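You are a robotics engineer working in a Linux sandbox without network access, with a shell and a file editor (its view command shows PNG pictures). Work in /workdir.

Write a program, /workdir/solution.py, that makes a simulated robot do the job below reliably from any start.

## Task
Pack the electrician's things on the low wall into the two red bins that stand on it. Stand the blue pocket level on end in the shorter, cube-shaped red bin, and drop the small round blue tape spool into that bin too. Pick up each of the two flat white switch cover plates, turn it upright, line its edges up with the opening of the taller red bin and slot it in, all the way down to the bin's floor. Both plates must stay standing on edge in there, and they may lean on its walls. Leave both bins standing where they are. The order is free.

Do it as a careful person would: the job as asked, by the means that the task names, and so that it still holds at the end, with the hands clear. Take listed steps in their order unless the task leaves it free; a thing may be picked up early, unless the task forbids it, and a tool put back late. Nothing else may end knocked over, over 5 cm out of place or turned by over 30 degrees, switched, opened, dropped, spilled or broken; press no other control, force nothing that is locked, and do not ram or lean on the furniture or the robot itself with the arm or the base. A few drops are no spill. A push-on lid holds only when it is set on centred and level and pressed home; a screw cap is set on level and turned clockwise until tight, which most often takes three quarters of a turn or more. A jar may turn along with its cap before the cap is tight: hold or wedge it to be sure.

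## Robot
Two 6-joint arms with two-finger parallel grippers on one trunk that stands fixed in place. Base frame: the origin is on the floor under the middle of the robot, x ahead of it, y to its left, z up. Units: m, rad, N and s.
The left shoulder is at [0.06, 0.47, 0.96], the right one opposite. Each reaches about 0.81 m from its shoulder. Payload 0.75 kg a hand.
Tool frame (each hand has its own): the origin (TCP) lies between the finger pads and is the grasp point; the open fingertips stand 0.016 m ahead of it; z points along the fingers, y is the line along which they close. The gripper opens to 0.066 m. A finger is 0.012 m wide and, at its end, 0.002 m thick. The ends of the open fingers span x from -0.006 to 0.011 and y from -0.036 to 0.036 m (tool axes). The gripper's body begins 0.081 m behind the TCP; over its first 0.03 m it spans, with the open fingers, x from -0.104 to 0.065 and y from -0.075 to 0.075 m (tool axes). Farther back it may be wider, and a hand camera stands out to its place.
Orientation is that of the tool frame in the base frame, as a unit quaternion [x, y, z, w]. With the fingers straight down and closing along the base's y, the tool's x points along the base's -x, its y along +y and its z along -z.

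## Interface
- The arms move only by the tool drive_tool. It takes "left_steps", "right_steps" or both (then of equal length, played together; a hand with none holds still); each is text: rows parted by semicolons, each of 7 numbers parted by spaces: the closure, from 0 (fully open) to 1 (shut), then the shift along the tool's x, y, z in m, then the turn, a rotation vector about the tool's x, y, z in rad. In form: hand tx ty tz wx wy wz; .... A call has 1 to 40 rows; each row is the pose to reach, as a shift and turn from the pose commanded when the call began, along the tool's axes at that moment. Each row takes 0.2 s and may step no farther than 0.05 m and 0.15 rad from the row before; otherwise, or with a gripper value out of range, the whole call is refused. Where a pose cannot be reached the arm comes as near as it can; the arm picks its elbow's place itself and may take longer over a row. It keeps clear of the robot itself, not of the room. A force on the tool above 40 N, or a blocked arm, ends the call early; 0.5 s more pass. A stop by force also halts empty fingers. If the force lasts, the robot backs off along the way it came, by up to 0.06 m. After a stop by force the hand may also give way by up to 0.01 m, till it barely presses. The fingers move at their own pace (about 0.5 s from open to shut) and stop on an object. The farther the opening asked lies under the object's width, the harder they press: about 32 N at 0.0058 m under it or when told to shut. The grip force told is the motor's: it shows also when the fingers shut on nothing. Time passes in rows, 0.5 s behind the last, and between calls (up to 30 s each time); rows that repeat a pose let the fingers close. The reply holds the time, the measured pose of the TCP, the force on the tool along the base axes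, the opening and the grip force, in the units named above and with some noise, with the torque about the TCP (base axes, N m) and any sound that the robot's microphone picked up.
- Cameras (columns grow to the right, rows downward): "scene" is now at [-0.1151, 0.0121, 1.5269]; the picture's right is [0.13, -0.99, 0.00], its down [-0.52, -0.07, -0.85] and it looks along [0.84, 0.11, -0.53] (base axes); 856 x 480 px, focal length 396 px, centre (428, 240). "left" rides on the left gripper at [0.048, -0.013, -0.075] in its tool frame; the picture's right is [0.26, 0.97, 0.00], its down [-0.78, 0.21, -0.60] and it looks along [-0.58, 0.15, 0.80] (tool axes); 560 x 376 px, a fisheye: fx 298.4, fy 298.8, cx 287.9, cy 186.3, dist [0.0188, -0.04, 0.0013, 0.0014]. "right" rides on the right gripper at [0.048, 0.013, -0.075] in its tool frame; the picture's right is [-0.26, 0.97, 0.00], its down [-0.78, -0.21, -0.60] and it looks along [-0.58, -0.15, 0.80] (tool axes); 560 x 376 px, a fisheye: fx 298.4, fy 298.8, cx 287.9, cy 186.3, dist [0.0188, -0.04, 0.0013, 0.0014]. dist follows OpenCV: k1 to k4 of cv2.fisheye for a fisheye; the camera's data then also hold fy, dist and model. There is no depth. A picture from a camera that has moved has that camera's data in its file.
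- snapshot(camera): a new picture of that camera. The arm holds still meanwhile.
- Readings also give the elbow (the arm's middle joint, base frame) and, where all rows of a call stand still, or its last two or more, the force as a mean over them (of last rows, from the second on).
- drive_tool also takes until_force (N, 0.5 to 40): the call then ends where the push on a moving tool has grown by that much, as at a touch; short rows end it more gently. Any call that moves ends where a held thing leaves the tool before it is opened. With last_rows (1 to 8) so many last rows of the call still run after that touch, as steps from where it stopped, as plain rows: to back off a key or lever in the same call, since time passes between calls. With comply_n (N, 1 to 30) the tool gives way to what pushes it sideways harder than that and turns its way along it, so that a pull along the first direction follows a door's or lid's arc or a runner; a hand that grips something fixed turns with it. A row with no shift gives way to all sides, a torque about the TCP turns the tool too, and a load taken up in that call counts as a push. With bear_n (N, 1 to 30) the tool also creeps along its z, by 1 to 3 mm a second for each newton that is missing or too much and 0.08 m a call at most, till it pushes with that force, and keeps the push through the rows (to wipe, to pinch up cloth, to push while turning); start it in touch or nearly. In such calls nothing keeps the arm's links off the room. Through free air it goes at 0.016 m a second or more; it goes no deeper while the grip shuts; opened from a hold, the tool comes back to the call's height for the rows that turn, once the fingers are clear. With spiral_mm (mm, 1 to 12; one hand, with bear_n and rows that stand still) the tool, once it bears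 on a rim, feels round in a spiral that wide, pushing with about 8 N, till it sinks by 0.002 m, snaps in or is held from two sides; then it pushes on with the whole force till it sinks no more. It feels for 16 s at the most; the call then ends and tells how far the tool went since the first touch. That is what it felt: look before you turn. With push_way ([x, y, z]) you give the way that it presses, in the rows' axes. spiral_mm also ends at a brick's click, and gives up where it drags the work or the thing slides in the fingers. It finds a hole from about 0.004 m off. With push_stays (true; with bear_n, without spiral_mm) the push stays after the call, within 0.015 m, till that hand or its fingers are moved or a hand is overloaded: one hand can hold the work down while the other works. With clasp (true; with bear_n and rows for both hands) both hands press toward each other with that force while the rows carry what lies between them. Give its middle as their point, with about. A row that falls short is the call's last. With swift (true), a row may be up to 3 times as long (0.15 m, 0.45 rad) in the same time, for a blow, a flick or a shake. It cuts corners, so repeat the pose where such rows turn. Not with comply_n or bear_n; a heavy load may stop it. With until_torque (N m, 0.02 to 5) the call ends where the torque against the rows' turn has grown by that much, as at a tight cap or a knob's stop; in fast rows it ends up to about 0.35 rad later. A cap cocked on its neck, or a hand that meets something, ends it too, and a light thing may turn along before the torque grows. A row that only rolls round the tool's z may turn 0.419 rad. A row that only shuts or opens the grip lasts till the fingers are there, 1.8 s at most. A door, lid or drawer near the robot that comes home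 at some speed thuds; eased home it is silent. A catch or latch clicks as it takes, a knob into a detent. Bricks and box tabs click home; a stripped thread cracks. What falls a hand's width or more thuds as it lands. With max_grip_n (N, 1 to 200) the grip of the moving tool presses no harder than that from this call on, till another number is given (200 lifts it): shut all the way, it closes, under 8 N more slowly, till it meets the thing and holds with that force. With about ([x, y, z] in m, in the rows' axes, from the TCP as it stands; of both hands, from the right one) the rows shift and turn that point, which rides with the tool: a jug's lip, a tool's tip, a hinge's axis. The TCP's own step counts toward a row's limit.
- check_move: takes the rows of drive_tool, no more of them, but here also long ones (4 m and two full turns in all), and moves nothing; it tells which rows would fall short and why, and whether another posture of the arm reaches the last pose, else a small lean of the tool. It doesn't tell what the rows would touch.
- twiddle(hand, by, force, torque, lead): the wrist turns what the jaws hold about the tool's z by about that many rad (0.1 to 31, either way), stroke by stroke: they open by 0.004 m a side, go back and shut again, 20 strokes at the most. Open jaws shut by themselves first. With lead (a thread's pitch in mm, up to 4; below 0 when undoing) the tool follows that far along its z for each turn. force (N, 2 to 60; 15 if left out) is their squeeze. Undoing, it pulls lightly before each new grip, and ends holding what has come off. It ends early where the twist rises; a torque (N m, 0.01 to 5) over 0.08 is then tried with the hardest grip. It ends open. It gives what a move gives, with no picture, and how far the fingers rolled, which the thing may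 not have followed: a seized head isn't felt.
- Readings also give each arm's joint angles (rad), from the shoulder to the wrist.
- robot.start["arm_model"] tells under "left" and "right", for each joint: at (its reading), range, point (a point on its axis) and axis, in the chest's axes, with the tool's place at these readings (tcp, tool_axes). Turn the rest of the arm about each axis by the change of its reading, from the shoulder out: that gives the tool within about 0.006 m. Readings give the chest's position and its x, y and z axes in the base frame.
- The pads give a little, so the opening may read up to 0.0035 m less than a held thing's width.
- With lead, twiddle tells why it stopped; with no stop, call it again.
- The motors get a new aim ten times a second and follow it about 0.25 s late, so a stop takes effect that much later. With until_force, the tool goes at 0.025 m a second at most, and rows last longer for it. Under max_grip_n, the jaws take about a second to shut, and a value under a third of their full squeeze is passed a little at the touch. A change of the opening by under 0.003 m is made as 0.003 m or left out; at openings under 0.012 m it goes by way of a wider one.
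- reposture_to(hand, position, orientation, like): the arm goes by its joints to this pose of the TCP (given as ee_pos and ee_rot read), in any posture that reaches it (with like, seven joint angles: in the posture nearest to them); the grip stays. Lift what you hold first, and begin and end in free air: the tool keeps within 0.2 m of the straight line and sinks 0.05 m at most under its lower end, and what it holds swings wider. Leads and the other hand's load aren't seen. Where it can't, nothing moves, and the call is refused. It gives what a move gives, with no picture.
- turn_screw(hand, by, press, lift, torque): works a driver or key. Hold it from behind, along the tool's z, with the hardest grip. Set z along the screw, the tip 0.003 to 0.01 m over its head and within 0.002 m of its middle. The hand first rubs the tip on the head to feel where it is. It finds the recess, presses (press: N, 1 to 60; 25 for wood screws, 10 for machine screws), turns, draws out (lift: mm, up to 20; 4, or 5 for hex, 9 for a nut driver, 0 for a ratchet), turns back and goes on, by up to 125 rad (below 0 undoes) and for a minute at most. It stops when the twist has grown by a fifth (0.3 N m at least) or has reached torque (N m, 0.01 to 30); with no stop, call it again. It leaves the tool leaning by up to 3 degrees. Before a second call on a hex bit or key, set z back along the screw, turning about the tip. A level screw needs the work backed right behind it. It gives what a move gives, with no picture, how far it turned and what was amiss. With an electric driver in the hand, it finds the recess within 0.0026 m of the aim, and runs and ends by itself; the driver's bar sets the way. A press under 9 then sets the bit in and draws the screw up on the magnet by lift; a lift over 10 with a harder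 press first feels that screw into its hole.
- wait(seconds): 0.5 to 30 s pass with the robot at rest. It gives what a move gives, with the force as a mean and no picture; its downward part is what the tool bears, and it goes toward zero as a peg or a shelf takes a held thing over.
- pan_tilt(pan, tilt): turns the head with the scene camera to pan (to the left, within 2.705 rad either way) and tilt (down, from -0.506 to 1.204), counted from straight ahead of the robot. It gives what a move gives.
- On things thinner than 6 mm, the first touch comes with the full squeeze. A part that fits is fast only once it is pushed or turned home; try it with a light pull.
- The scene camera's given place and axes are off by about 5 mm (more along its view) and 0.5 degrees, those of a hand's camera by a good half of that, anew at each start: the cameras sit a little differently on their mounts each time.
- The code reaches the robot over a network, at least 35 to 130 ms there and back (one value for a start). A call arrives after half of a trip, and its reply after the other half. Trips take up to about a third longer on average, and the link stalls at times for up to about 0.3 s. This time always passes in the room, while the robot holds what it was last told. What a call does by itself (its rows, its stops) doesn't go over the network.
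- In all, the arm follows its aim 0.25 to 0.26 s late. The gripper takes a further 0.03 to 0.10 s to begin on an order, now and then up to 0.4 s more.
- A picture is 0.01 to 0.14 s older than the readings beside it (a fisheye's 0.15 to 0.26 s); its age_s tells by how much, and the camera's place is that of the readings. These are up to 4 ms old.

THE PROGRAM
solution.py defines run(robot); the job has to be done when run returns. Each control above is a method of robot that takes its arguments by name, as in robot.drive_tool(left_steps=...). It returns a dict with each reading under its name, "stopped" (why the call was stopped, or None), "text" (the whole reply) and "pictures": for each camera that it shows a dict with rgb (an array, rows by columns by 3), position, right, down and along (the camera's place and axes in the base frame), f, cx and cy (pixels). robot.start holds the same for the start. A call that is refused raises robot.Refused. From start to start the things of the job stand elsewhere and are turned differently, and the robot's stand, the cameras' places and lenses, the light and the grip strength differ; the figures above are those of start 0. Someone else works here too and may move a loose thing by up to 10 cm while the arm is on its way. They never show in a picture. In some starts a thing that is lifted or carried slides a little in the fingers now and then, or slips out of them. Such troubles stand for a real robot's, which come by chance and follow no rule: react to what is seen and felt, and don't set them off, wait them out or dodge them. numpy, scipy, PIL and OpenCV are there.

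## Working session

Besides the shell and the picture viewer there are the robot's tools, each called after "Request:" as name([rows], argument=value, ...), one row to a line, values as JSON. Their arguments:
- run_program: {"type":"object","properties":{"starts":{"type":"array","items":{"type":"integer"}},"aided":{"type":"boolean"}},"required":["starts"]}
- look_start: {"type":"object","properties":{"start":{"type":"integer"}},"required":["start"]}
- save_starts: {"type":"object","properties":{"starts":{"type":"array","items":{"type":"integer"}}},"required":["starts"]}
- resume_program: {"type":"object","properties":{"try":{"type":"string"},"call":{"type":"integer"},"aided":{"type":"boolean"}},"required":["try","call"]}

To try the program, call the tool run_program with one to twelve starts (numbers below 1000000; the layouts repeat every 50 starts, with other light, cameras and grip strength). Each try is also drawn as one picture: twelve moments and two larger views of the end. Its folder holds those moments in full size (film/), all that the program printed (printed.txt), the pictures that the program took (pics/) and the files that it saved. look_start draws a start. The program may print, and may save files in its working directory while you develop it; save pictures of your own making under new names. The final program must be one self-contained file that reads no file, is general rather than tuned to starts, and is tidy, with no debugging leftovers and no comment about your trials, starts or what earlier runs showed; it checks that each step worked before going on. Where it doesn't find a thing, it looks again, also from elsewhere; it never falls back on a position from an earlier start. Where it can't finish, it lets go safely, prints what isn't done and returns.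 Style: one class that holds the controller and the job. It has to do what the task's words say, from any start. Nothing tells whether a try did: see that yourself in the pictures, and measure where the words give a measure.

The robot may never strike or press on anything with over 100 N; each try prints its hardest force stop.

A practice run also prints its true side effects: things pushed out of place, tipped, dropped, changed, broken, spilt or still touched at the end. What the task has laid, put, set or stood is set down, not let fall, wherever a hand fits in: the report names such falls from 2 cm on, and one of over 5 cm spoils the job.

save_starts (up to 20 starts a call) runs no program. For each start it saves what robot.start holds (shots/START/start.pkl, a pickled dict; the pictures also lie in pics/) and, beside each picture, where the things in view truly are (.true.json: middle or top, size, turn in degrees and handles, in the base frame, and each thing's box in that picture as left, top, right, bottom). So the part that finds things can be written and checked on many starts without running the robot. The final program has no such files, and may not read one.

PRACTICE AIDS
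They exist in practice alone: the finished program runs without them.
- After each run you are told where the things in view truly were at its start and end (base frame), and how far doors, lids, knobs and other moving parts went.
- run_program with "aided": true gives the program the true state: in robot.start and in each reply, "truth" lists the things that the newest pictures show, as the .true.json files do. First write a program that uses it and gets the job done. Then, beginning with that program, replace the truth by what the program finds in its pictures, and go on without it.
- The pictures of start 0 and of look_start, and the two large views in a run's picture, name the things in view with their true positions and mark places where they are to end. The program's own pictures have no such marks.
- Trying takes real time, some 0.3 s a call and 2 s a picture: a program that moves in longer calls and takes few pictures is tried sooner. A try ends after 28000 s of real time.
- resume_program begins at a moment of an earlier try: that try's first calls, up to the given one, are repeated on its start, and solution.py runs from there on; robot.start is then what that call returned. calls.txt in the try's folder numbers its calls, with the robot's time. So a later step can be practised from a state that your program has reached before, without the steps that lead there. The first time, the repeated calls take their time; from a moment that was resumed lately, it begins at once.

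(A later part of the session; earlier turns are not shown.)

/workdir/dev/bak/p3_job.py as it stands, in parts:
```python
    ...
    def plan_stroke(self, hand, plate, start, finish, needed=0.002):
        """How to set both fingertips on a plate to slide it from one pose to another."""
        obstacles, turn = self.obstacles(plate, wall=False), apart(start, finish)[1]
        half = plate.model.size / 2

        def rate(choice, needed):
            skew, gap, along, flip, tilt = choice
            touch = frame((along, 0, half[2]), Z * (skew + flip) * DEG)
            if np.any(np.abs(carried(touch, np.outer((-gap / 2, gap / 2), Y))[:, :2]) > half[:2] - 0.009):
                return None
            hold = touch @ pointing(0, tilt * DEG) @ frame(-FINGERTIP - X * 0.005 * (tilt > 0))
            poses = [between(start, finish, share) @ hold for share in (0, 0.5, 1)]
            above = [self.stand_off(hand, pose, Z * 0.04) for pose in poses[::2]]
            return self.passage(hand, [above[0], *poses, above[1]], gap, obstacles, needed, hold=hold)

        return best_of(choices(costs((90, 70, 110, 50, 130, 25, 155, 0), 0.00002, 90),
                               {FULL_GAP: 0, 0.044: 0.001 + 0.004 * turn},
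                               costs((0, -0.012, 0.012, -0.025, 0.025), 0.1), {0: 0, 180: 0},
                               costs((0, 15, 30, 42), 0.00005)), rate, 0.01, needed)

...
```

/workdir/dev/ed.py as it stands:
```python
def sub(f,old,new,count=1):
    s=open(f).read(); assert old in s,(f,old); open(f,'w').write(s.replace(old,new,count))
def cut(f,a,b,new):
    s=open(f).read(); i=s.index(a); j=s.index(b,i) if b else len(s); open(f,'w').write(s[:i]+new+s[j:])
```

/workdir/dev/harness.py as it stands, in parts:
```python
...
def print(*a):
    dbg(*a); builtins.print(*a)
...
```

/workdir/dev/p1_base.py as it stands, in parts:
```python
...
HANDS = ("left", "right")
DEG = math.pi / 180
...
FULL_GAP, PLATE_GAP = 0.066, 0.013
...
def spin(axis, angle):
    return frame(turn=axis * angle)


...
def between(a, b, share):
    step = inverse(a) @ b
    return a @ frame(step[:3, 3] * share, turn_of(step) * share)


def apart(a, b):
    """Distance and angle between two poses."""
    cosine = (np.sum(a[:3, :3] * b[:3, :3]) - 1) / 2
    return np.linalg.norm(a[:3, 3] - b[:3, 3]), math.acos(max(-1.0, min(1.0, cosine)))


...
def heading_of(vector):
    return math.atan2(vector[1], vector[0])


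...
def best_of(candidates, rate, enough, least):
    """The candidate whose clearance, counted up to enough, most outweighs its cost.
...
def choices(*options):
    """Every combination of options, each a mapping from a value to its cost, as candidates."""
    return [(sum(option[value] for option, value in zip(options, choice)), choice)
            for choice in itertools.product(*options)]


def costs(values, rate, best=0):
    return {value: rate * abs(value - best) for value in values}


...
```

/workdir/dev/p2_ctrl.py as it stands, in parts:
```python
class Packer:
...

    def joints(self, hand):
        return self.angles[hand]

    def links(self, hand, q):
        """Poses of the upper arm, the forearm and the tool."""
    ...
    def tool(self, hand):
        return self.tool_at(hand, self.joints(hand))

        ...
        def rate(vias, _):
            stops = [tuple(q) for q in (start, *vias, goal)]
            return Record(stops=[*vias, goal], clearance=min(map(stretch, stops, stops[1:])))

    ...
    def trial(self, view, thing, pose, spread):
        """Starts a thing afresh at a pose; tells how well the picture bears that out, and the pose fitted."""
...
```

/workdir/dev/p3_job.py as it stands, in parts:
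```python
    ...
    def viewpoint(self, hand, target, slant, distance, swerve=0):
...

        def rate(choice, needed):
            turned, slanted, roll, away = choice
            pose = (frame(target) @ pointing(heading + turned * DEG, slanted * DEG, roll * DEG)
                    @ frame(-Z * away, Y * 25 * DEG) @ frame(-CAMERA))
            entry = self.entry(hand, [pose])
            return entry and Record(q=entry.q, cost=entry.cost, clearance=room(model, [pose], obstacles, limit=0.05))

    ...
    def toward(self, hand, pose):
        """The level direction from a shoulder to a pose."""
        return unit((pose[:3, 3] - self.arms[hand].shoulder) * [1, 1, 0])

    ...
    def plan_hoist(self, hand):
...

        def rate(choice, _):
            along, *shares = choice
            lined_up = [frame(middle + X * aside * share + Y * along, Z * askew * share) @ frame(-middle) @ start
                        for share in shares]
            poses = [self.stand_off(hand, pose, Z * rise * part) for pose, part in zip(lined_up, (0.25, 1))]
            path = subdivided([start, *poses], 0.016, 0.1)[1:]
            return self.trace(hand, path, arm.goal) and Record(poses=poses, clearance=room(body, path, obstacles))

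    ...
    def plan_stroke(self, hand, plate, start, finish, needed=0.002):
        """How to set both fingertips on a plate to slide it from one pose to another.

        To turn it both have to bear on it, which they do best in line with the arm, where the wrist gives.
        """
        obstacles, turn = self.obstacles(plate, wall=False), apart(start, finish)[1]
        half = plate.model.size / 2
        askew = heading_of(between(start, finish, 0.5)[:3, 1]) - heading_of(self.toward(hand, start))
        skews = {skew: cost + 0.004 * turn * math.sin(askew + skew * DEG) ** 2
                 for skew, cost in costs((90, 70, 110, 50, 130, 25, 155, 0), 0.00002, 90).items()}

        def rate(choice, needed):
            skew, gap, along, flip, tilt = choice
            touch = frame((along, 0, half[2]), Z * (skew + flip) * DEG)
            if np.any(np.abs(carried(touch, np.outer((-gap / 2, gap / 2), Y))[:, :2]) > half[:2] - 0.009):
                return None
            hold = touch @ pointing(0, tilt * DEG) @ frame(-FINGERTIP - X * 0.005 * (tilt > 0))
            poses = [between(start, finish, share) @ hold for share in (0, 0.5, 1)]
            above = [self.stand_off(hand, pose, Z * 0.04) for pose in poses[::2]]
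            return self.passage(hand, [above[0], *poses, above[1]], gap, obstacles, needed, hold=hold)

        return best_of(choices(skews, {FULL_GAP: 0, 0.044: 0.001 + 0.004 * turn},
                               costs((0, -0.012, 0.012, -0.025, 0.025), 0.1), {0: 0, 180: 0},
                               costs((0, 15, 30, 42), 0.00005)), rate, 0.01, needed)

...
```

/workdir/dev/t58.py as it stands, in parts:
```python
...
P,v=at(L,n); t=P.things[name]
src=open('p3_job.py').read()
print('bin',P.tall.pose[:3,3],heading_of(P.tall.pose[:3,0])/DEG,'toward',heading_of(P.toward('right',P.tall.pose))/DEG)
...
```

```bash
cd /workdir/dev; cat > e5.py <<'E'
from ed import *
sub('p3_job.py','''        """How to set both fingertips on a plate to slide it from one pose to another.

        To turn it both have to bear on it, which they do best in line with the arm, where the wrist gives.
        """
        obstacles, turn = self.obstacles(plate, wall=False), apart(start, finish)[1]
        half = plate.model.size / 2
        askew = heading_of(between(start, finish, 0.5)[:3, 1]) - heading_of(self.toward(hand, start))
        skews = {skew: cost + 0.004 * turn * math.sin(askew + skew * DEG) ** 2
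                 for skew, cost in costs((90, 70, 110, 50, 130, 25, 155, 0), 0.00002, 90).items()}
''','''        """How to set both fingertips on a plate to slide it from one pose to another."""
        obstacles, turn = self.obstacles(plate, wall=False), apart(start, finish)[1]
        half = plate.model.size / 2
''')
sub('p3_job.py','''        return best_of(choices(skews, {FULL_GAP: 0, 0.044: 0.001 + 0.004 * turn},
''','''        return best_of(choices(costs((90, 70, 110, 50, 130, 25, 155, 0), 0.00002, 90),
                               {FULL_GAP: 0, 0.044: 0.001 + 0.004 * turn},
''')
E
python3 e5.py; diff p3_job.py bak/p3_job.py; grep -A14 "STOP 94" ../runs/037_start167/debug.txt | cut -c1-180; for r in 175 178 179; do echo == $r; grep -B3 -A9 "left the tool" ../runs/037_start$r/debug.txt | cut -c1-170; done; grep -E "^ v3[0-8]|PLAN second|STROKE|RECON" ../runs/037_start172/debug.txt | head -24 | cut -c1-200
```

```text
   STOP 94 stopped (left hand): the held thing left the tool; the commanded pose is now the measured one
   SOUND 94 ['heard: thud']
Setback: the left arm was stopped: stopped (left hand): the held thing left the tool; the commanded pose is now the measured one
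   c96 gap 0.066 -> 0.0659
 v20 c103 scene sur 1 wall 0.98/41; tall 0.87/52; cube 0.87/42; leve 0.85/22 (9,-4,-1,67°); spoo 0.91/24 (13,-4,0,0°); firs 0.91/30 (8,-6,-0,-0°); seco 0.83/31 (7,-6,-0,0°);
  PLAN spool 0.0s ('cl 0.0124', array([ 0.59,  0.73,  0.9 , -0.06,  1.21, -0.02]), '', '', '')
 v21 c108 left sur 6 wall 0.99/17; spoo 0.95/110 (10,-4,0,0°);
 v22 c111 left sur 1 spoo 0.94/131 (9,-4,0,0°);
 v23 c114 left sur 1 spoo 0.92/138 (9,-4,0,0°);
   c115 gap 0.000 -> 0.0412
   c116 gap 0.000 -> 0.0407
 v24 c119 left sur 1 spoo 0.96/105 (10,-5,-1,0°);
   ROUTE [(584, 126, 913), (582, 126, 913), (581, 141, 912), (580, 160, 912), (578, 178, 912)]
  PLAN cube bin 0.7s ('cl 0.0063', array([ 0.21,  0.35,  1.27,  0.06,  1.24, -0.36]), '', '', '')
   ROUTE [(578, 178, 912), (576, 194, 1041), (573, 270, 1075), (571, 347, 1074), (568, 347, 1002)]
== 175
 v07 c24 left sur 0 cube 0.94/40 (8,8,0,1°); leve 0.79/160 (9,7,-0,0°); spoo 0.92/60 (10,5,0,0°);
 v08 c27 left sur 2 cube 0.91/31 (8,9,0,1°); leve 0.48/160 (9,8,-0,0°); spoo 0.95/62 (9,5,0,0°);
   c28 gap 0.000 -> 0.0320
   STOP 29 stopped in row 6 (left hand): the held thing left the tool; the commanded pose is now the measured one
Setback: the left arm was stopped: stopped in row 6 (left hand): the held thing left the tool; the commanded pose is now the measured one
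   c31 gap 0.066 -> 0.0659
 v09 c38 scene sur 1 wall 0.91/42; tall 0.91/49; cube 0.82/42 (8,9,0,1°); leve 0.73/40 (8,7,-0,0°); spoo 0.82/24 (10,6,0,0°); firs 0.82/27 (8,-2,-0,-0°); seco 0.66/30 (11
 v10 c42 left sur 1 leve 0.85/153 (9,7,-0,0°); spoo 0.94/65 (10,6,0,0°);
  PLAN level 0.6s ('cl 0.0133', array([ 0.52,  0.76,  0.76, -0.05,  1.49,  2.28]), '', '', '')
 v11 c46 left sur 1 cube 0.82/73 (8,9,0,1°); leve 0.75/160 (8,8,-0,0°); spoo 0.89/56 (10,6,0,0°);
 v12 c49 left sur 1 cube 0.95/42 (8,9,0,1°); leve 0.77/160 (8,8,-0,0°); spoo 0.94/63 (9,6,0,0°);
 v13 c52 left sur 1 cube 0.89/31 (8,9,0,1°); leve 0.49/160 (8,9,-0,0°); spoo 0.95/65 (9,6,0,0°);
   c53 gap 0.000 -> 0.0321
 v14 c56 left sur 6 cube 0.97/16 (8,9,0,1°); leve 0.95/94 (9,7,-1,0°); spoo 0.93/65 (9,6,0,0°);
== 178
 v07 c24 left sur 3 wall 0.99/8; cube 0.75/90 (-2,-5,0,-0°); leve 0.72/123 (-2,-6,-0,0°);
 v08 c27 left sur 1 wall 1.00/5; cube 0.55/91 (-2,-5,0,-0°); leve 0.93/113 (-1,-6,-0,0°);
   c28 gap 0.000 -> 0.0313
   STOP 29 stopped in row 6 (left hand): the held thing left the tool; the commanded pose is now the measured one
Setback: the left arm was stopped: stopped in row 6 (left hand): the held thing left the tool; the commanded pose is now the measured one
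   c31 gap 0.066 -> 0.0660
 v09 c36 scene sur 1 wall 0.96/42; tall 0.85/65; cube 0.94/51 (-2,-6,0,-0°); leve 0.65/37 (-1,-6,-0,0°); spoo 0.88/24 (1,-7,0,0°); firs 0.87/40 (-2,-7,-0,1°); seco 0.56/3
 v10 c40 left sur 1 leve 0.88/132 (-2,-6,-0,0°); spoo 0.80/23 (1,-7,0,0°);
  PLAN level 0.3s ('cl 0.0128', array([ 0.48,  0.31,  1.63, -0.62,  1.05,  1.34]), '', '', '')
 v11 c45 left sur 2 wall 0.98/12; cube 0.89/81 (-2,-6,0,-0°); leve 0.64/126 (-2,-6,-0,1°);
 v12 c48 left sur 2 wall 0.99/9; cube 0.70/89 (-2,-6,0,-0°); leve 0.70/122 (-2,-6,-0,1°);
 v13 c51 left sur 2 wall 1.00/6; cube 0.54/91 (-2,-6,0,-0°); leve 0.79/115 (-1,-6,-0,0°);
   c52 gap 0.000 -> 0.0313
 v14 c55 left sur 2 wall 1.00/9; cube 0.66/44 (-2,-6,1,-0°); leve 0.98/67 (-1,-6,-1,-0°);
== 179
   ROUTE [(559, 142, 913), (560, 188, 913), (561, 234, 912), (562, 280, 912), (563, 327, 912)]
  PLAN cube bin 1.0s ('cl 0.0040', array([-0.01,  0.49,  1.02, -0.03,  1.59,  0.55]), '', '', '')
   ROUTE [(563, 327, 912), (560, 364, 956), (557, 402, 975), (553, 439, 989), (550, 477, 1001)]
   STOP 107 stopped (left hand): the held thing left the tool; the commanded pose is now the measured one
Setback: the left arm was stopped: stopped (left hand): the held thing left the tool; the commanded pose is now the measured one
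   c109 gap 0.066 -> 0.0660
 v23 c113 scene sur 1 wall 0.98/43; tall 0.91/62; cube 0.92/45 (-6,0,0,0°); leve 0.85/29 (-6,-1,-1,22°); spoo 0.94/24 (-3,1,0,0°); firs 0.78/36 (-5,-4,-0,-0°); seco 0.62/
  PLAN spool 0.1s ('cl 0.0115', array([ 0.4 ,  0.48,  1.39, -0.57,  1.26,  1.73]), '', '', '')
 v24 c117 left sur 5 cube 0.88/109 (-6,-0,0,0°); leve 0.67/54 (-6,-0,-1,22°); spoo 0.85/103 (-4,0,0,0°);
 v25 c120 left sur 1 cube 0.90/120 (-6,-0,0,0°); leve 0.70/21 (-6,-0,-1,22°); spoo 0.80/122 (-4,0,0,0°);
 v26 c123 left sur 1 cube 0.91/58 (-6,-0,0,0°); spoo 0.74/128 (-5,0,0,0°);
   c124 gap 0.000 -> 0.0409
   c125 gap 0.000 -> 0.0405
 v27 c128 left sur 5 cube 0.94/28 (-6,-0,1,0°); leve 0.73/31 (-6,-0,-1,22°); spoo 0.92/98 (-5,0,-1,0°);
  PLAN second plate 0.5s ('cl 0.0125', array([0.31, 0.69, 0.93, 0.07, 1.55, 0.8 ]), '', '', '')
   RECONSIDER v24 second plate 0.33/0.03/111 True moved 29 mm 0°
  PLAN second plate 4.7s ('cl 0.0098', array([0.34, 0.74, 0.84, 0.07, 1.59, 1.62]), '', '', '')
   STROKE press 6 turned 19 short 22
  PLAN second plate 0.9s ('cl 0.0104', array([ 0.29,  0.74,  0.86,  0.27,  1.68, -2.38]), '', '', '')
 v30 c143 right sur 4 tall 0.96/28 (9,9,1,-0°); seco 0.69/104 (10,7,-0,1°);
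 v31 c146 right sur 3 tall 0.96/24 (9,9,1,-0°); seco 0.56/116 (9,6,-0,1°);
 v32 c150 right sur 5 tall 0.96/45 (9,9,1,-0°); seco 0.87/109 (8,7,-0,1°);
   STROKE press 8 turned 19 short 7
  PLAN second plate 0.2s ('cl 0.0101', array([ 0.22,  0.82,  0.79,  0.53,  1.74, -2.11]), '', '', '')
 v33 c153 right sur 11 tall 0.73/96 (7,8,1,-0°); seco 0.85/100 (7,6,-0,1°);
   RECONSIDER v34 second plate 0.52/0.43/88 True moved 3 mm 0°
 v34 c156 right sur 4 tall 0.58/38 (7,8,1,-0°); seco 0.69/114 (4,9,-0,-0°);
 v35 c159 right sur 2 tall 0.63/37 (7,8,1,-1°); seco 0.58/122 (5,9,-0,-0°);
 v36 c163 right sur 9 tall 0.94/70 (7,8,1,-1°); cube 0.00/55 (10,11,0,-0°); leve 0.00/26 (10,12,-1,-31°); seco 0.80/115 (6,8,-0,1°);
   STROKE press 8 turned 10 short 12
  PLAN second plate 0.0s ('cl 0.0056', array([ 0.71,  0.43,  2.45,  0.78, -1.35, -1.83]), '', '', '')
 v37 c171 right sur 3 tall 0.88/64 (6,8,1,-1°); cube 0.00/30 (10,11,0,-0°); leve 0.00/24 (10,12,-1,-31°);
   RECONSIDER v38 second plate 0.62/0.44/30 True moved 7 mm 1°
 v38 c173 scene sur 7 wall 0.98/33; tall 0.78/59 (8,8,1,-1°); cube 0.80/44 (10,12,0,-0°); leve 0.84/28 (11,12,-1,-26°); firs 0.94/33 (9,7,-0,0°); seco 0.79/28 (11,8,-0,2°);
  PLAN second plate 0.0s None
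  PLAN second plate 0.5s ('cl 0.0125', array([ 0.22,  0.81,  0.81,  0.55,  1.71, -1.94]), '', '', '')
   RECONSIDER v42 second plate 0.52/0.38/86 True moved 4 mm 1°
   STROKE press 6 turned 19 short 3
```

```bash
cd /workdir/dev; grep -l Traceback ../runs/0[23]*/debug.txt; grep -n "trial" p1_base.py p2_ctrl.py p3_job.py p4_exec.py harness.py devtools.py; ./build.sh final; python3 - <<'E'
import ast,re
s=open('/workdir/solution.py').read(); t=ast.parse(s)
names=[n.name for n in ast.walk(t) if isinstance(n,(ast.FunctionDef,ast.ClassDef))]
names+=[x.id for n in t.body if isinstance(n,ast.Assign) for x in ast.walk(n.targets[0]) if isinstance(x,ast.Name)]
names+=[a.asname or a.name for n in t.body if isinstance(n,(ast.Import,ast.ImportFrom)) for a in n.names]
print([n for n in names if len(re.findall(r'\b'+n+r'\b',s))<2])
for f in ast.walk(t):
    if isinstance(f,ast.FunctionDef):
        st={x.id for x in ast.walk(f) if isinstance(x,ast.Name) and isinstance(x.ctx,ast.Store)}|{a.arg for a in f.args.args}
        ld={x.id for x in ast.walk(f) if isinstance(x,ast.Name) and isinstance(x.ctx,ast.Load)}
        if st-ld-{'_','self'}: print(f.name,st-ld-{'_','self'})
print(max(map(len,s.split('\n'))), re.findall(r'open\(|truth|pickle',s))
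E
grep -n "self.joints(\|\.joints(" p[1-4]_[bcje]*.py | wc -l
```

```text
p2_ctrl.py:557:    def trial(self, view, thing, pose, spread):
p2_ctrl.py:568:        best = max((self.trial(view, thing, pose, spread) for pose in poses), key=lambda trial: trial.score)
p2_ctrl.py:623:            trial = self.trial(view, thing, pose @ spin(Z, turn), spread)
p2_ctrl.py:624:            if trial.score > (0.35 if score > 0.4 else 0.5):
p2_ctrl.py:625:                found.append((trial.score + score, trial.pose))
p4_exec.py:315:            found.append((self.trial(view, level, lying, self.play(level)), level.model))
2024 ../solution.py
['__init__']
rate {'needed'}
120 []
4
```

```bash
cd /workdir/dev; cat > e5.py <<'E'
from ed import *
sub('p2_ctrl.py','def trial(','def try_pose(')
sub('p2_ctrl.py','max((self.trial(view, thing, pose, spread) for pose in poses), key=lambda trial: trial.score)','max((self.try_pose(view, thing, pose, spread) for pose in poses), key=lambda seen: seen.score)')
sub('p2_ctrl.py','''            trial = self.trial(view, thing, pose @ spin(Z, turn), spread)
            if trial.score > (0.35 if score > 0.4 else 0.5):
                found.append((trial.score + score, trial.pose))''','''            seen = self.try_pose(view, thing, pose @ spin(Z, turn), spread)
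            if seen.score > (0.35 if score > 0.4 else 0.5):
                found.append((seen.score + score, seen.pose))''')
sub('p4_exec.py','self.trial(','self.try_pose(')
sub('p2_ctrl.py','''    def joints(self, hand):
        return self.angles[hand]

''','')
sub('p2_ctrl.py','self.joints(hand)','self.angles[hand]',9)
sub('p2_ctrl.py','joints = {hand: self.angles[hand] for hand in HANDS}','joints = self.angles')
sub('p3_job.py','''        def rate(choice, needed):
            turned, slanted''','''        def rate(choice, _):
            turned, slanted''')
E
python3 e5.py; grep -n "\.joints(\|trial" p1_base.py p2_ctrl.py p3_job.py p4_exec.py harness.py devtools.py; grep -n "angles" p2_ctrl.py; ./build.sh final; awk 'length>120' ../solution.py
```

```text
12:        self.angles = {hand: self.read_joints(hand) for hand in HANDS}
33:        limits, q = np.delete(np.array(model["range"]), 2, 0), np.delete(self.reading[f"{hand}_joint angles"], 2)
44:        q = np.delete(self.reading[f"{hand}_joint angles"], 2)
62:        return self.tool_at(hand, self.angles[hand])
167:            self.angles = {hand: self.read_joints(hand) for hand in HANDS}
187:        arm.goal, arm.ways, arm.trim = self.angles[hand], np.zeros(6), np.zeros(6)
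220:            q = self.angles[hand]
382:        joints = self.angles
2021 ../solution.py
```

Request:
run_program(starts=[30,31,32,33,34,35,36,37,38,39])

```text
start 30: the program ran to its end; ended at 373 s after 300 calls; force stops 0; side effects: none; picture: runs/038_start30/film.png
truly, at the start (base frame, m): pocket level middle [0.557, 0.18, 0.883], turned 100.0 degrees; thread tape spool middle [0.553, -0.05, 0.878], turned -22.0 degrees; switch cover plate middle [0.556, -0.365, 0.875], turned -178.0 degrees; switch cover plate middle [0.56, -0.497, 0.875], turned -90.0 degrees; tall parts bin middle [0.561, -0.223, 0.939], turned -85.0 degrees
truly, at the end (base frame, m): pocket level middle [0.596, 0.363, 0.961], turned 22.0 degrees; parts bin top [0.564, 0.355, 0.876], turned 148.0 degrees; thread tape spool middle [0.548, 0.352, 0.882], turned 29.0 degrees; switch cover plate middle [0.542, -0.229, 0.93], turned -175.0 degrees; tall parts bin top [0.56, -0.223, 0.876], turned -85.0 degrees; bottle cap middle [0.575, -0.74, 1.162], turned -90.0 degrees; shed door key middle [0.531, 0.569, 0.873], turned to -0.0 degrees (shut -22.0, open 22.0); steel water bottle middle [0.575, -0.74, 0.997], turned -90.0 degrees; sealed wire nut pack middle [0.564, -0.626, 0.906], turned -100.0 degrees; key bunch middle [0.57, 0.507, 0.879], turned -90.0 degrees; side door key middle [0.57, 0.589, 0.873], turned to 0.0 degrees (shut -22.0, open 22.0); parts bin middle [0.564, 0.355, 0.919], turned 148.0 degrees
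truly, parts that move: shed door key turns from -22 (shut) to 22 (open) degrees: -0 at the start, -0 to -0 on the way, -0 at the end; side door key turns from -22 (shut) to 22 (open) degrees: 0 at the start, 0 to 0 on the way, 0 at the end; front door key turns from -22 (shut) to 22 (open) degrees: 0 at the start, 0 to 0 on the way, 0 at the end
The first plate is in its bin, but has come to lean by over 30 degrees.

start 31: the program ran to its end; ended at 387 s after 308 calls; force stops 0; side effects: none; picture: runs/038_start31/film.png
truly, at the start (base frame, m): pocket level middle [0.547, 0.246, 0.883], turned 92.0 degrees; thread tape spool middle [0.588, 0.085, 0.878], turned -59.0 degrees; switch cover plate middle [0.559, -0.266, 0.875], turned -75.0 degrees; switch cover plate middle [0.549, -0.415, 0.875], turned 94.0 degrees; tall parts bin middle [0.56, -0.081, 0.939], turned -167.0 degrees; parts bin middle [0.569, 0.447, 0.919], turned 96.0 degrees
truly, at the end (base frame, m): pocket level middle [0.594, 0.428, 0.961], turned -37.0 degrees; parts bin top [0.57, 0.447, 0.876], turned 97.0 degrees; thread tape spool middle [0.558, 0.46, 0.882], turned 179.0 degrees; tall parts bin top [0.562, -0.08, 0.876], turned -166.0 degrees; switch cover plate middle [0.56, -0.095, 0.933], turned 97.0 degrees; bottle cap middle [0.575, -0.691, 1.162], turned -90.0 degrees; steel water bottle middle [0.575, -0.691, 0.997], turned -90.0 degrees; sealed wire nut pack middle [0.564, -0.576, 0.906], turned -100.0 degrees; shed door key middle [0.531, 0.619, 0.873], turned to -0.0 degrees (shut -22.0, open 22.0); parts bin middle [0.57, 0.447, 0.919], turned 97.0 degrees; key bunch middle [0.57, 0.557, 0.879], turned -90.0 degrees; side door key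 middle [0.57, 0.639, 0.873], turned to 0.0 degrees (shut -22.0, open 22.0)
truly, parts that move: shed door key turns from -22 (shut) to 22 (open) degrees: -0 at the start, -0 to -0 on the way, -0 at the end; side door key turns from -22 (shut) to 22 (open) degrees: 0 at the start, 0 to 0 on the way, 0 at the end; front door key turns from -22 (shut) to 22 (open) degrees: 0 at the start, 0 to 0 on the way, 0 at the end

start 32: the program ran to its end; ended at 365 s after 286 calls; force stops 0; side effects: none; picture: runs/038_start32/film.png
truly, at the start (base frame, m): pocket level middle [0.569, 0.194, 0.883], turned -72.0 degrees; thread tape spool middle [0.554, 0.005, 0.878], turned -1.0 degrees; switch cover plate middle [0.564, -0.319, 0.875], turned 24.0 degrees; switch cover plate middle [0.56, -0.447, 0.875], turned -90.0 degrees; tall parts bin middle [0.569, -0.151, 0.939], turned -171.0 degrees; shed door key middle [0.531, 0.619, 0.873], turned to -0.0 degrees (shut -22.0, open 22.0); side door key middle [0.57, 0.639, 0.873], turned to 0.0 degrees (shut -22.0, open 22.0); key bunch middle [0.57, 0.557, 0.879], turned -90.0 degrees
truly, at the end (base frame, m): pocket level middle [0.597, 0.363, 0.961], turned 133.0 degrees; parts bin top [0.578, 0.385, 0.876], turned 85.0 degrees; thread tape spool middle [0.568, 0.399, 0.882], turned -2.0 degrees; switch cover plate middle [0.569, -0.152, 0.933], turned 75.0 degrees; tall parts bin top [0.569, -0.151, 0.876], turned -171.0 degrees; switch cover plate middle [0.57, -0.166, 0.933], turned -81.0 degrees; bottle cap middle [0.575, -0.69, 1.162], turned -90.0 degrees; steel water bottle middle [0.575, -0.69, 0.997], turned -90.0 degrees; sealed wire nut pack middle [0.564, -0.576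, 0.906], turned -100.0 degrees; shed door key middle [0.531, 0.619, 0.873], turned to -0.0 degrees (shut -22.0, open 22.0); key bunch middle [0.57, 0.557, 0.879], turned -90.0 degrees; side door key middle [0.57, 0.639, 0.873], turned to 0.0 degrees (shut -22.0, open 22.0); parts bin middle [0.578, 0.385, 0.919], turned 85.0 degrees
truly, parts that move: shed door key turns from -22 (shut) to 22 (open) degrees: -0 at the start, -0 to -0 on the way, -0 at the end; side door key turns from -22 (shut) to 22 (open) degrees: 0 at the start, 0 to 0 on the way, 0 at the end; front door key turns from -22 (shut) to 22 (open) degrees: 0 at the start, 0 to 0 on the way, 0 at the end

start 33: the program ran to its end; ended at 380 s after 298 calls; force stops 0; side effects: none; picture: runs/038_start33/film.png
truly, at the start (base frame, m): pocket level middle [0.577, 0.207, 0.883], turned 102.0 degrees; thread tape spool middle [0.548, 0.032, 0.878], turned 159.0 degrees; switch cover plate middle [0.561, -0.27, 0.875], turned 168.0 degrees; switch cover plate middle [0.56, -0.447, 0.875], turned -90.0 degrees; tall parts bin middle [0.567, -0.103, 0.939], turned -124.0 degrees
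truly, at the end (base frame, m): pocket level middle [0.59, 0.389, 0.961], turned 57.0 degrees; parts bin top [0.564, 0.408, 0.876], turned 7.0 degrees; thread tape spool middle [0.546, 0.422, 0.882], turned 166.0 degrees; switch cover plate middle [0.564, -0.102, 0.933], turned -133.0 degrees; tall parts bin top [0.567, -0.103, 0.876], turned -124.0 degrees; switch cover plate middle [0.575, -0.109, 0.933], turned 144.0 degrees; bottle cap middle [0.575, -0.691, 1.162], turned -90.0 degrees; steel water bottle middle [0.575, -0.691, 0.997], turned -90.0 degrees; sealed wire nut pack middle [0.564, -0.576, 0.906], turned -100.0 degrees; shed door key middle [0.531, 0.619, 0.873], turned to -0.0 degrees (shut -22.0, open 22.0); parts bin middle [0.564, 0.408, 0.919], turned 7.0 degrees; key bunch middle [0.57, 0.557, 0.879], turned -90.0 degrees; side door key middle [0.57, 0.639, 0.873], turned to 0.0 degrees (shut -22.0, open 22.0)
truly, parts that move: shed door key turns from -22 (shut) to 22 (open) degrees: -0 at the start, -0 to -0 on the way, -0 at the end; side door key turns from -22 (shut) to 22 (open) degrees: 0 at the start, 0 to 0 on the way, 0 at the end; front door key turns from -22 (shut) to 22 (open) degrees: 0 at the start, 0 to 0 on the way, 0 at the end

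start 34: the program ran to its end; ended at 399 s after 329 calls; force stops 0; side effects: none; picture: runs/038_start34/film.png
truly, at the start (base frame, m): pocket level middle [0.564, 0.254, 0.883], turned 52.0 degrees; thread tape spool middle [0.542, 0.084, 0.878], turned 28.0 degrees; switch cover plate middle [0.565, -0.236, 0.875], turned 138.0 degrees; switch cover plate middle [0.56, -0.397, 0.875], turned -90.0 degrees; bottle cap middle [0.575, -0.64, 1.162], turned -90.0 degrees; steel water bottle middle [0.575, -0.64, 0.997], turned -90.0 degrees; sealed wire nut pack middle [0.564, -0.526, 0.906], turned -100.0 degrees; parts bin middle [0.558, 0.432, 0.919], turned 18.0 degrees
truly, at the end (base frame, m): pocket level middle [0.59, 0.416, 0.961], turned -166.0 degrees; parts bin top [0.558, 0.432, 0.876], turned 18.0 degrees; thread tape spool middle [0.544, 0.438, 0.882], turned 32.0 degrees; switch cover plate middle [0.57, -0.095, 0.933], turned -29.0 degrees; tall parts bin top [0.573, -0.093, 0.876], turned -110.0 degrees; switch cover plate middle [0.587, -0.097, 0.933], turned 167.0 degrees; bottle cap middle [0.575, -0.64, 1.162], turned -90.0 degrees; steel water bottle middle [0.575, -0.64, 0.997], turned -90.0 degrees; parts bin middle [0.558, 0.432, 0.919], turned 18.0 degrees; sealed wire nut pack middle [0.564, -0.526, 0.906], turned -100.0 degrees; shed door key middle [0.531, 0.669, 0.873], turned to -0.0 degrees (shut -22.0, open 22.0); key bunch middle [0.57, 0.607, 0.879], turned -90.0 degrees; side door key middle [0.57, 0.689, 0.873], turned to 0.0 degrees (shut -22.0, open 22.0)
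truly, parts that move: shed door key turns from -22 (shut) to 22 (open) degrees: -0 at the start, -0 to -0 on the way, -0 at the end; side door key turns from -22 (shut) to 22 (open) degrees: 0 at the start, 0 to 0 on the way, 0 at the end; front door key turns from -22 (shut) to 22 (open) degrees: 0 at the start, 0 to 0 on the way, 0 at the end
Setback: the first plate isn't where it was

start 35: the program ran to its end; ended at 433 s after 356 calls; force stops 0; side effects: none; picture: runs/038_start35/film.png
truly, at the start (base frame, m): pocket level middle [0.558, 0.274, 0.883], turned -58.0 degrees; thread tape spool middle [0.567, 0.032, 0.878], turned -42.0 degrees; switch cover plate middle [0.55, -0.33, 0.875], turned -90.0 degrees; switch cover plate middle [0.56, -0.447, 0.875], turned -90.0 degrees; tall parts bin middle [0.559, -0.163, 0.939], turned -65.0 degrees; shed door key middle [0.531, 0.619, 0.873], turned to -0.0 degrees (shut -22.0, open 22.0); side door key middle [0.57, 0.639, 0.873], turned to 0.0 degrees (shut -22.0, open 22.0); key bunch middle [0.57, 0.557, 0.879], turned -90.0 degrees
truly, at the end (base frame, m): pocket level middle [0.599, 0.449, 0.961], turned 40.0 degrees; parts bin top [0.573, 0.426, 0.876], turned -12.0 degrees; thread tape spool middle [0.564, 0.418, 0.882], turned 44.0 degrees; switch cover plate middle [0.556, -0.166, 0.933], turned 62.0 degrees; tall parts bin top [0.559, -0.163, 0.876], turned -66.0 degrees; switch cover plate middle [0.547, -0.165, 0.933], turned -149.0 degrees; bottle cap middle [0.575, -0.69, 1.162], turned -90.0 degrees; steel water bottle middle [0.575, -0.69, 0.997], turned -90.0 degrees; sealed wire nut pack middle [0.564, -0.576, 0.906], turned -100.0 degrees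; shed door key middle [0.531, 0.619, 0.873], turned to -0.0 degrees (shut -22.0, open 22.0); parts bin middle [0.573, 0.426, 0.919], turned -12.0 degrees; key bunch middle [0.57, 0.557, 0.879], turned -90.0 degrees; side door key middle [0.57, 0.639, 0.873], turned to 0.0 degrees (shut -22.0, open 22.0)
truly, parts that move: shed door key turns from -22 (shut) to 22 (open) degrees: -0 at the start, -0 to -0 on the way, -0 at the end; side door key turns from -22 (shut) to 22 (open) degrees: 0 at the start, 0 to 0 on the way, 0 at the end; front door key turns from -22 (shut) to 22 (open) degrees: 0 at the start, 0 to 0 on the way, 0 at the end
Setback: the first plate has turned in the fingers

start 36: the program ran to its end; ended at 405 s after 338 calls; force stops 0; side effects: none; picture: runs/038_start36/film.png
truly, at the start (base frame, m): pocket level middle [0.566, 0.264, 0.883], turned -78.0 degrees; thread tape spool middle [0.577, 0.116, 0.878], turned -98.0 degrees; switch cover plate middle [0.574, -0.32, 0.875], turned -166.0 degrees; switch cover plate middle [0.56, -0.447, 0.875], turned -90.0 degrees; tall parts bin middle [0.577, -0.103, 0.939], turned 26.0 degrees
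truly, at the end (base frame, m): pocket level middle [0.607, 0.401, 0.961], turned -39.0 degrees; parts bin top [0.583, 0.425, 0.876], turned 176.0 degrees; thread tape spool middle [0.576, 0.432, 0.882], turned -113.0 degrees; switch cover plate middle [0.579, -0.097, 0.933], turned 109.0 degrees; tall parts bin top [0.579, -0.102, 0.876], turned 26.0 degrees; switch cover plate middle [0.594, -0.12, 0.932], turned -62.0 degrees; bottle cap middle [0.575, -0.69, 1.162], turned -90.0 degrees; steel water bottle middle [0.575, -0.69, 0.997], turned -90.0 degrees; sealed wire nut pack middle [0.564, -0.576, 0.906], turned -100.0 degrees; shed door key middle [0.531, 0.619, 0.873], turned to -0.0 degrees (shut -22.0, open 22.0); key bunch middle [0.57, 0.557, 0.879], turned -90.0 degrees; parts bin middle [0.583, 0.425, 0.919], turned 176.0 degrees; side door key middle [0.57, 0.639, 0.873], turned to 0.0 degrees (shut -22.0, open 22.0)
truly, parts that move: shed door key turns from -22 (shut) to 22 (open) degrees: -0 at the start, -0 to -0 on the way, -0 at the end; side door key turns from -22 (shut) to 22 (open) degrees: 0 at the start, 0 to 0 on the way, 0 at the end; front door key turns from -22 (shut) to 22 (open) degrees: 0 at the start, 0 to 0 on the way, 0 at the end
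Setback: the first plate isn't where it was

start 37: the program ran to its end; ended at 387 s after 314 calls; force stops 0; side effects: none; picture: runs/038_start37/film.png
truly, at the start (base frame, m): pocket level middle [0.569, 0.186, 0.883], turned 74.0 degrees; thread tape spool middle [0.595, -0.03, 0.878], turned -50.0 degrees; switch cover plate middle [0.565, -0.363, 0.875], turned 29.0 degrees; switch cover plate middle [0.56, -0.497, 0.875], turned -90.0 degrees; tall parts bin middle [0.562, -0.132, 0.939], turned -9.0 degrees; shed door key middle [0.531, 0.569, 0.873], turned to -0.0 degrees (shut -22.0, open 22.0); side door key middle [0.57, 0.589, 0.873], turned to 0.0 degrees (shut -22.0, open 22.0); key bunch middle [0.57, 0.507, 0.879], turned -90.0 degrees
truly, at the end (base frame, m): pocket level middle [0.608, 0.37, 0.961], turned -8.0 degrees; parts bin top [0.577, 0.383, 0.876], turned 106.0 degrees; thread tape spool middle [0.595, -0.03, 0.878], turned -50.0 degrees; switch cover plate middle [0.558, -0.132, 0.933], turned -138.0 degrees; tall parts bin top [0.562, -0.132, 0.876], turned -9.0 degrees; switch cover plate middle [0.564, -0.119, 0.933], turned 85.0 degrees; bottle cap middle [0.575, -0.74, 1.162], turned -90.0 degrees; shed door key middle [0.531, 0.569, 0.873], turned to -0.0 degrees (shut -22.0, open 22.0); steel water bottle middle [0.575, -0.74, 0.997], turned -90.0 degrees; sealed wire nut pack middle [0.564, -0.626, 0.906], turned -100.0 degrees; key bunch middle [0.57, 0.507, 0.879], turned -90.0 degrees; side door key middle [0.57, 0.589, 0.873], turned to 0.0 degrees (shut -22.0, open 22.0); parts bin middle [0.577, 0.383, 0.919], turned 106.0 degrees
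truly, parts that move: shed door key turns from -22 (shut) to 22 (open) degrees: -0 at the start, -0 to -0 on the way, -0 at the end; side door key turns from -22 (shut) to 22 (open) degrees: 0 at the start, 0 to 0 on the way, 0 at the end; front door key turns from -22 (shut) to 22 (open) degrees: 0 at the start, 0 to 0 on the way, 0 at the end
Setback: the right hand finds no way to reach the spool
Setback: the right hand finds no way to reach the spool
Setback: the right hand finds no way to reach the spool
Setback: the right hand finds no way to reach the spool
Setback: the right hand finds no way to reach the spool
Setback: the right hand finds no way to reach the spool
Setback: the right hand finds no way to reach the spool
Setback: the right hand finds no way to reach the spool
Setback: the right hand finds no way to reach the spool
Setback: the right hand finds no way to reach the spool
Not done: the spool isn't packed.

start 38: the program ran to its end; ended at 356 s after 306 calls; force stops 0; side effects: none; picture: runs/038_start38/film.png
truly, at the start (base frame, m): pocket level middle [0.571, 0.252, 0.883], turned -142.0 degrees; thread tape spool middle [0.562, 0.11, 0.878], turned 146.0 degrees; switch cover plate middle [0.566, -0.291, 0.875], turned 13.0 degrees; switch cover plate middle [0.56, -0.447, 0.875], turned -90.0 degrees; tall parts bin middle [0.568, -0.137, 0.939], turned -104.0 degrees
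truly, at the end (base frame, m): pocket level middle [0.602, 0.415, 0.961], turned -33.0 degrees; parts bin top [0.57, 0.434, 0.876], turned -171.0 degrees; thread tape spool middle [0.561, 0.435, 0.882], turned 151.0 degrees; switch cover plate middle [0.566, -0.14, 0.933], turned 107.0 degrees; tall parts bin top [0.568, -0.136, 0.876], turned -103.0 degrees; switch cover plate middle [0.58, -0.145, 0.933], turned -6.0 degrees; bottle cap middle [0.575, -0.69, 1.162], turned -90.0 degrees; steel water bottle middle [0.575, -0.69, 0.997], turned -90.0 degrees; shed door key middle [0.531, 0.619, 0.873], turned to -0.0 degrees (shut -22.0, open 22.0); sealed wire nut pack middle [0.565, -0.576, 0.906], turned -102.0 degrees; parts bin middle [0.57, 0.434, 0.919], turned -171.0 degrees; key bunch middle [0.57, 0.557, 0.879], turned -90.0 degrees; side door key middle [0.57, 0.639, 0.873], turned to 0.0 degrees (shut -22.0, open 22.0)
truly, parts that move: shed door key turns from -22 (shut) to 22 (open) degrees: -0 at the start, -0 to -0 on the way, -0 at the end; side door key turns from -22 (shut) to 22 (open) degrees: 0 at the start, 0 to 0 on the way, 0 at the end; front door key turns from -22 (shut) to 22 (open) degrees: 0 at the start, 0 to 0 on the way, 0 at the end

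start 39: the program ran to its end; ended at 520 s after 429 calls; force stops 0; side effects: none; picture: runs/038_start39/film.png
truly, at the start (base frame, m): pocket level middle [0.569, 0.185, 0.883], turned 41.0 degrees; thread tape spool middle [0.549, 0.017, 0.878], turned -96.0 degrees; switch cover plate middle [0.55, -0.33, 0.875], turned -90.0 degrees; switch cover plate middle [0.56, -0.447, 0.875], turned -90.0 degrees; tall parts bin middle [0.582, -0.142, 0.939], turned 98.0 degrees; shed door key middle [0.531, 0.619, 0.873], turned to -0.0 degrees (shut -22.0, open 22.0); side door key middle [0.57, 0.639, 0.873], turned to 0.0 degrees (shut -22.0, open 22.0); key bunch middle [0.57, 0.557, 0.879], turned -90.0 degrees; front door key middle [0.609, 0.619, 0.873], turned to 0.0 degrees (shut -22.0, open 22.0)
truly, at the end (base frame, m): pocket level middle [0.597, 0.397, 0.961], turned 140.0 degrees; parts bin top [0.57, 0.42, 0.876], turned -90.0 degrees; thread tape spool middle [0.562, 0.43, 0.882], turned -91.0 degrees; switch cover plate middle [0.582, -0.145, 0.933], turned 16.0 degrees; tall parts bin top [0.582, -0.141, 0.876], turned 98.0 degrees; bottle cap middle [0.575, -0.69, 1.162], turned -90.0 degrees; steel water bottle middle [0.575, -0.69, 0.997], turned -90.0 degrees; shed door key middle [0.531, 0.619, 0.873], turned to -0.0 degrees (shut -22.0, open 22.0); sealed wire nut pack middle [0.564, -0.576, 0.906], turned -100.0 degrees; key bunch middle [0.57, 0.557, 0.879], turned -90.0 degrees; parts bin middle [0.57, 0.42, 0.919], turned -90.0 degrees; side door key middle [0.57, 0.639, 0.873], turned to 0.0 degrees (shut -22.0, open 22.0)
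truly, parts that move: shed door key turns from -22 (shut) to 22 (open) degrees: -0 at the start, -0 to -0 on the way, -0 at the end; side door key turns from -22 (shut) to 22 (open) degrees: 0 at the start, 0 to 0 on the way, 0 at the end; front door key turns from -22 (shut) to 22 (open) degrees: 0 at the start, 0 to 0 on the way, 0 at the end
Setback: the left arm was stopped: stopped in row 6 (left hand): the held thing left the tool; the commanded pose is now the measured one
Setback: a path is out of the right arm's reach
```

```bash
cd /workdir; ls; ls runs | tail -15; ls runs/038_start30 runs/038_start30/pics | head -80; wc -l dev/p*.py solution.py
```

```text
__pycache__
dev
pics
runs
shots
solution.py
start0
037_start178
037_start179
037_start213
037_start220
037_start222
038_start30
038_start31
038_start32
038_start33
038_start34
038_start35
038_start36
038_start37
038_start38
038_start39
runs/038_start30:
calls.txt
film
film.png
pics
printed.txt
solution.py

runs/038_start30/pics:
000_left.json
000_left.png
000_right.json
000_right.png
000_scene.json
000_scene.png
004_left.json
004_left.png
009_right.json
009_right.png
013_scene.json
013_scene.png
018_left.json
018_left.png
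021_left.json
021_left.png
029_left.json
029_left.png
032_left.json
032_left.png
036_left.json
036_left.png
041_left.json
041_left.png
049_left.json
049_left.png
051_scene.json
051_scene.png
059_left.json
059_left.png
063_left.json
063_left.png
079_left.json
079_left.png
085_left.json
085_left.png
088_left.json
088_left.png
092_left.json
092_left.png
098_left.json
098_left.png
111_left.json
111_left.png
115_left.json
115_left.png
127_left.json
127_left.png
135_right.json
135_right.png
139_right.json
139_right.png
145_right.json
145_right.png
148_right.json
148_right.png
151_right.json
151_right.png
156_right.json
156_right.png
164_right.json
164_right.png
166_scene.json
166_scene.png
169_scene.json
169_scene.png
172_scene.json
172_scene.png
176_scene.json
176_scene.png
183_right.json
   420 dev/p1_base.py
   649 dev/p2_ctrl.py
   368 dev/p3_job.py
   580 dev/p4_exec.py
   339 dev/p4_old.py
     4 dev/p5_run.py
  2021 solution.py
  4381 total
```

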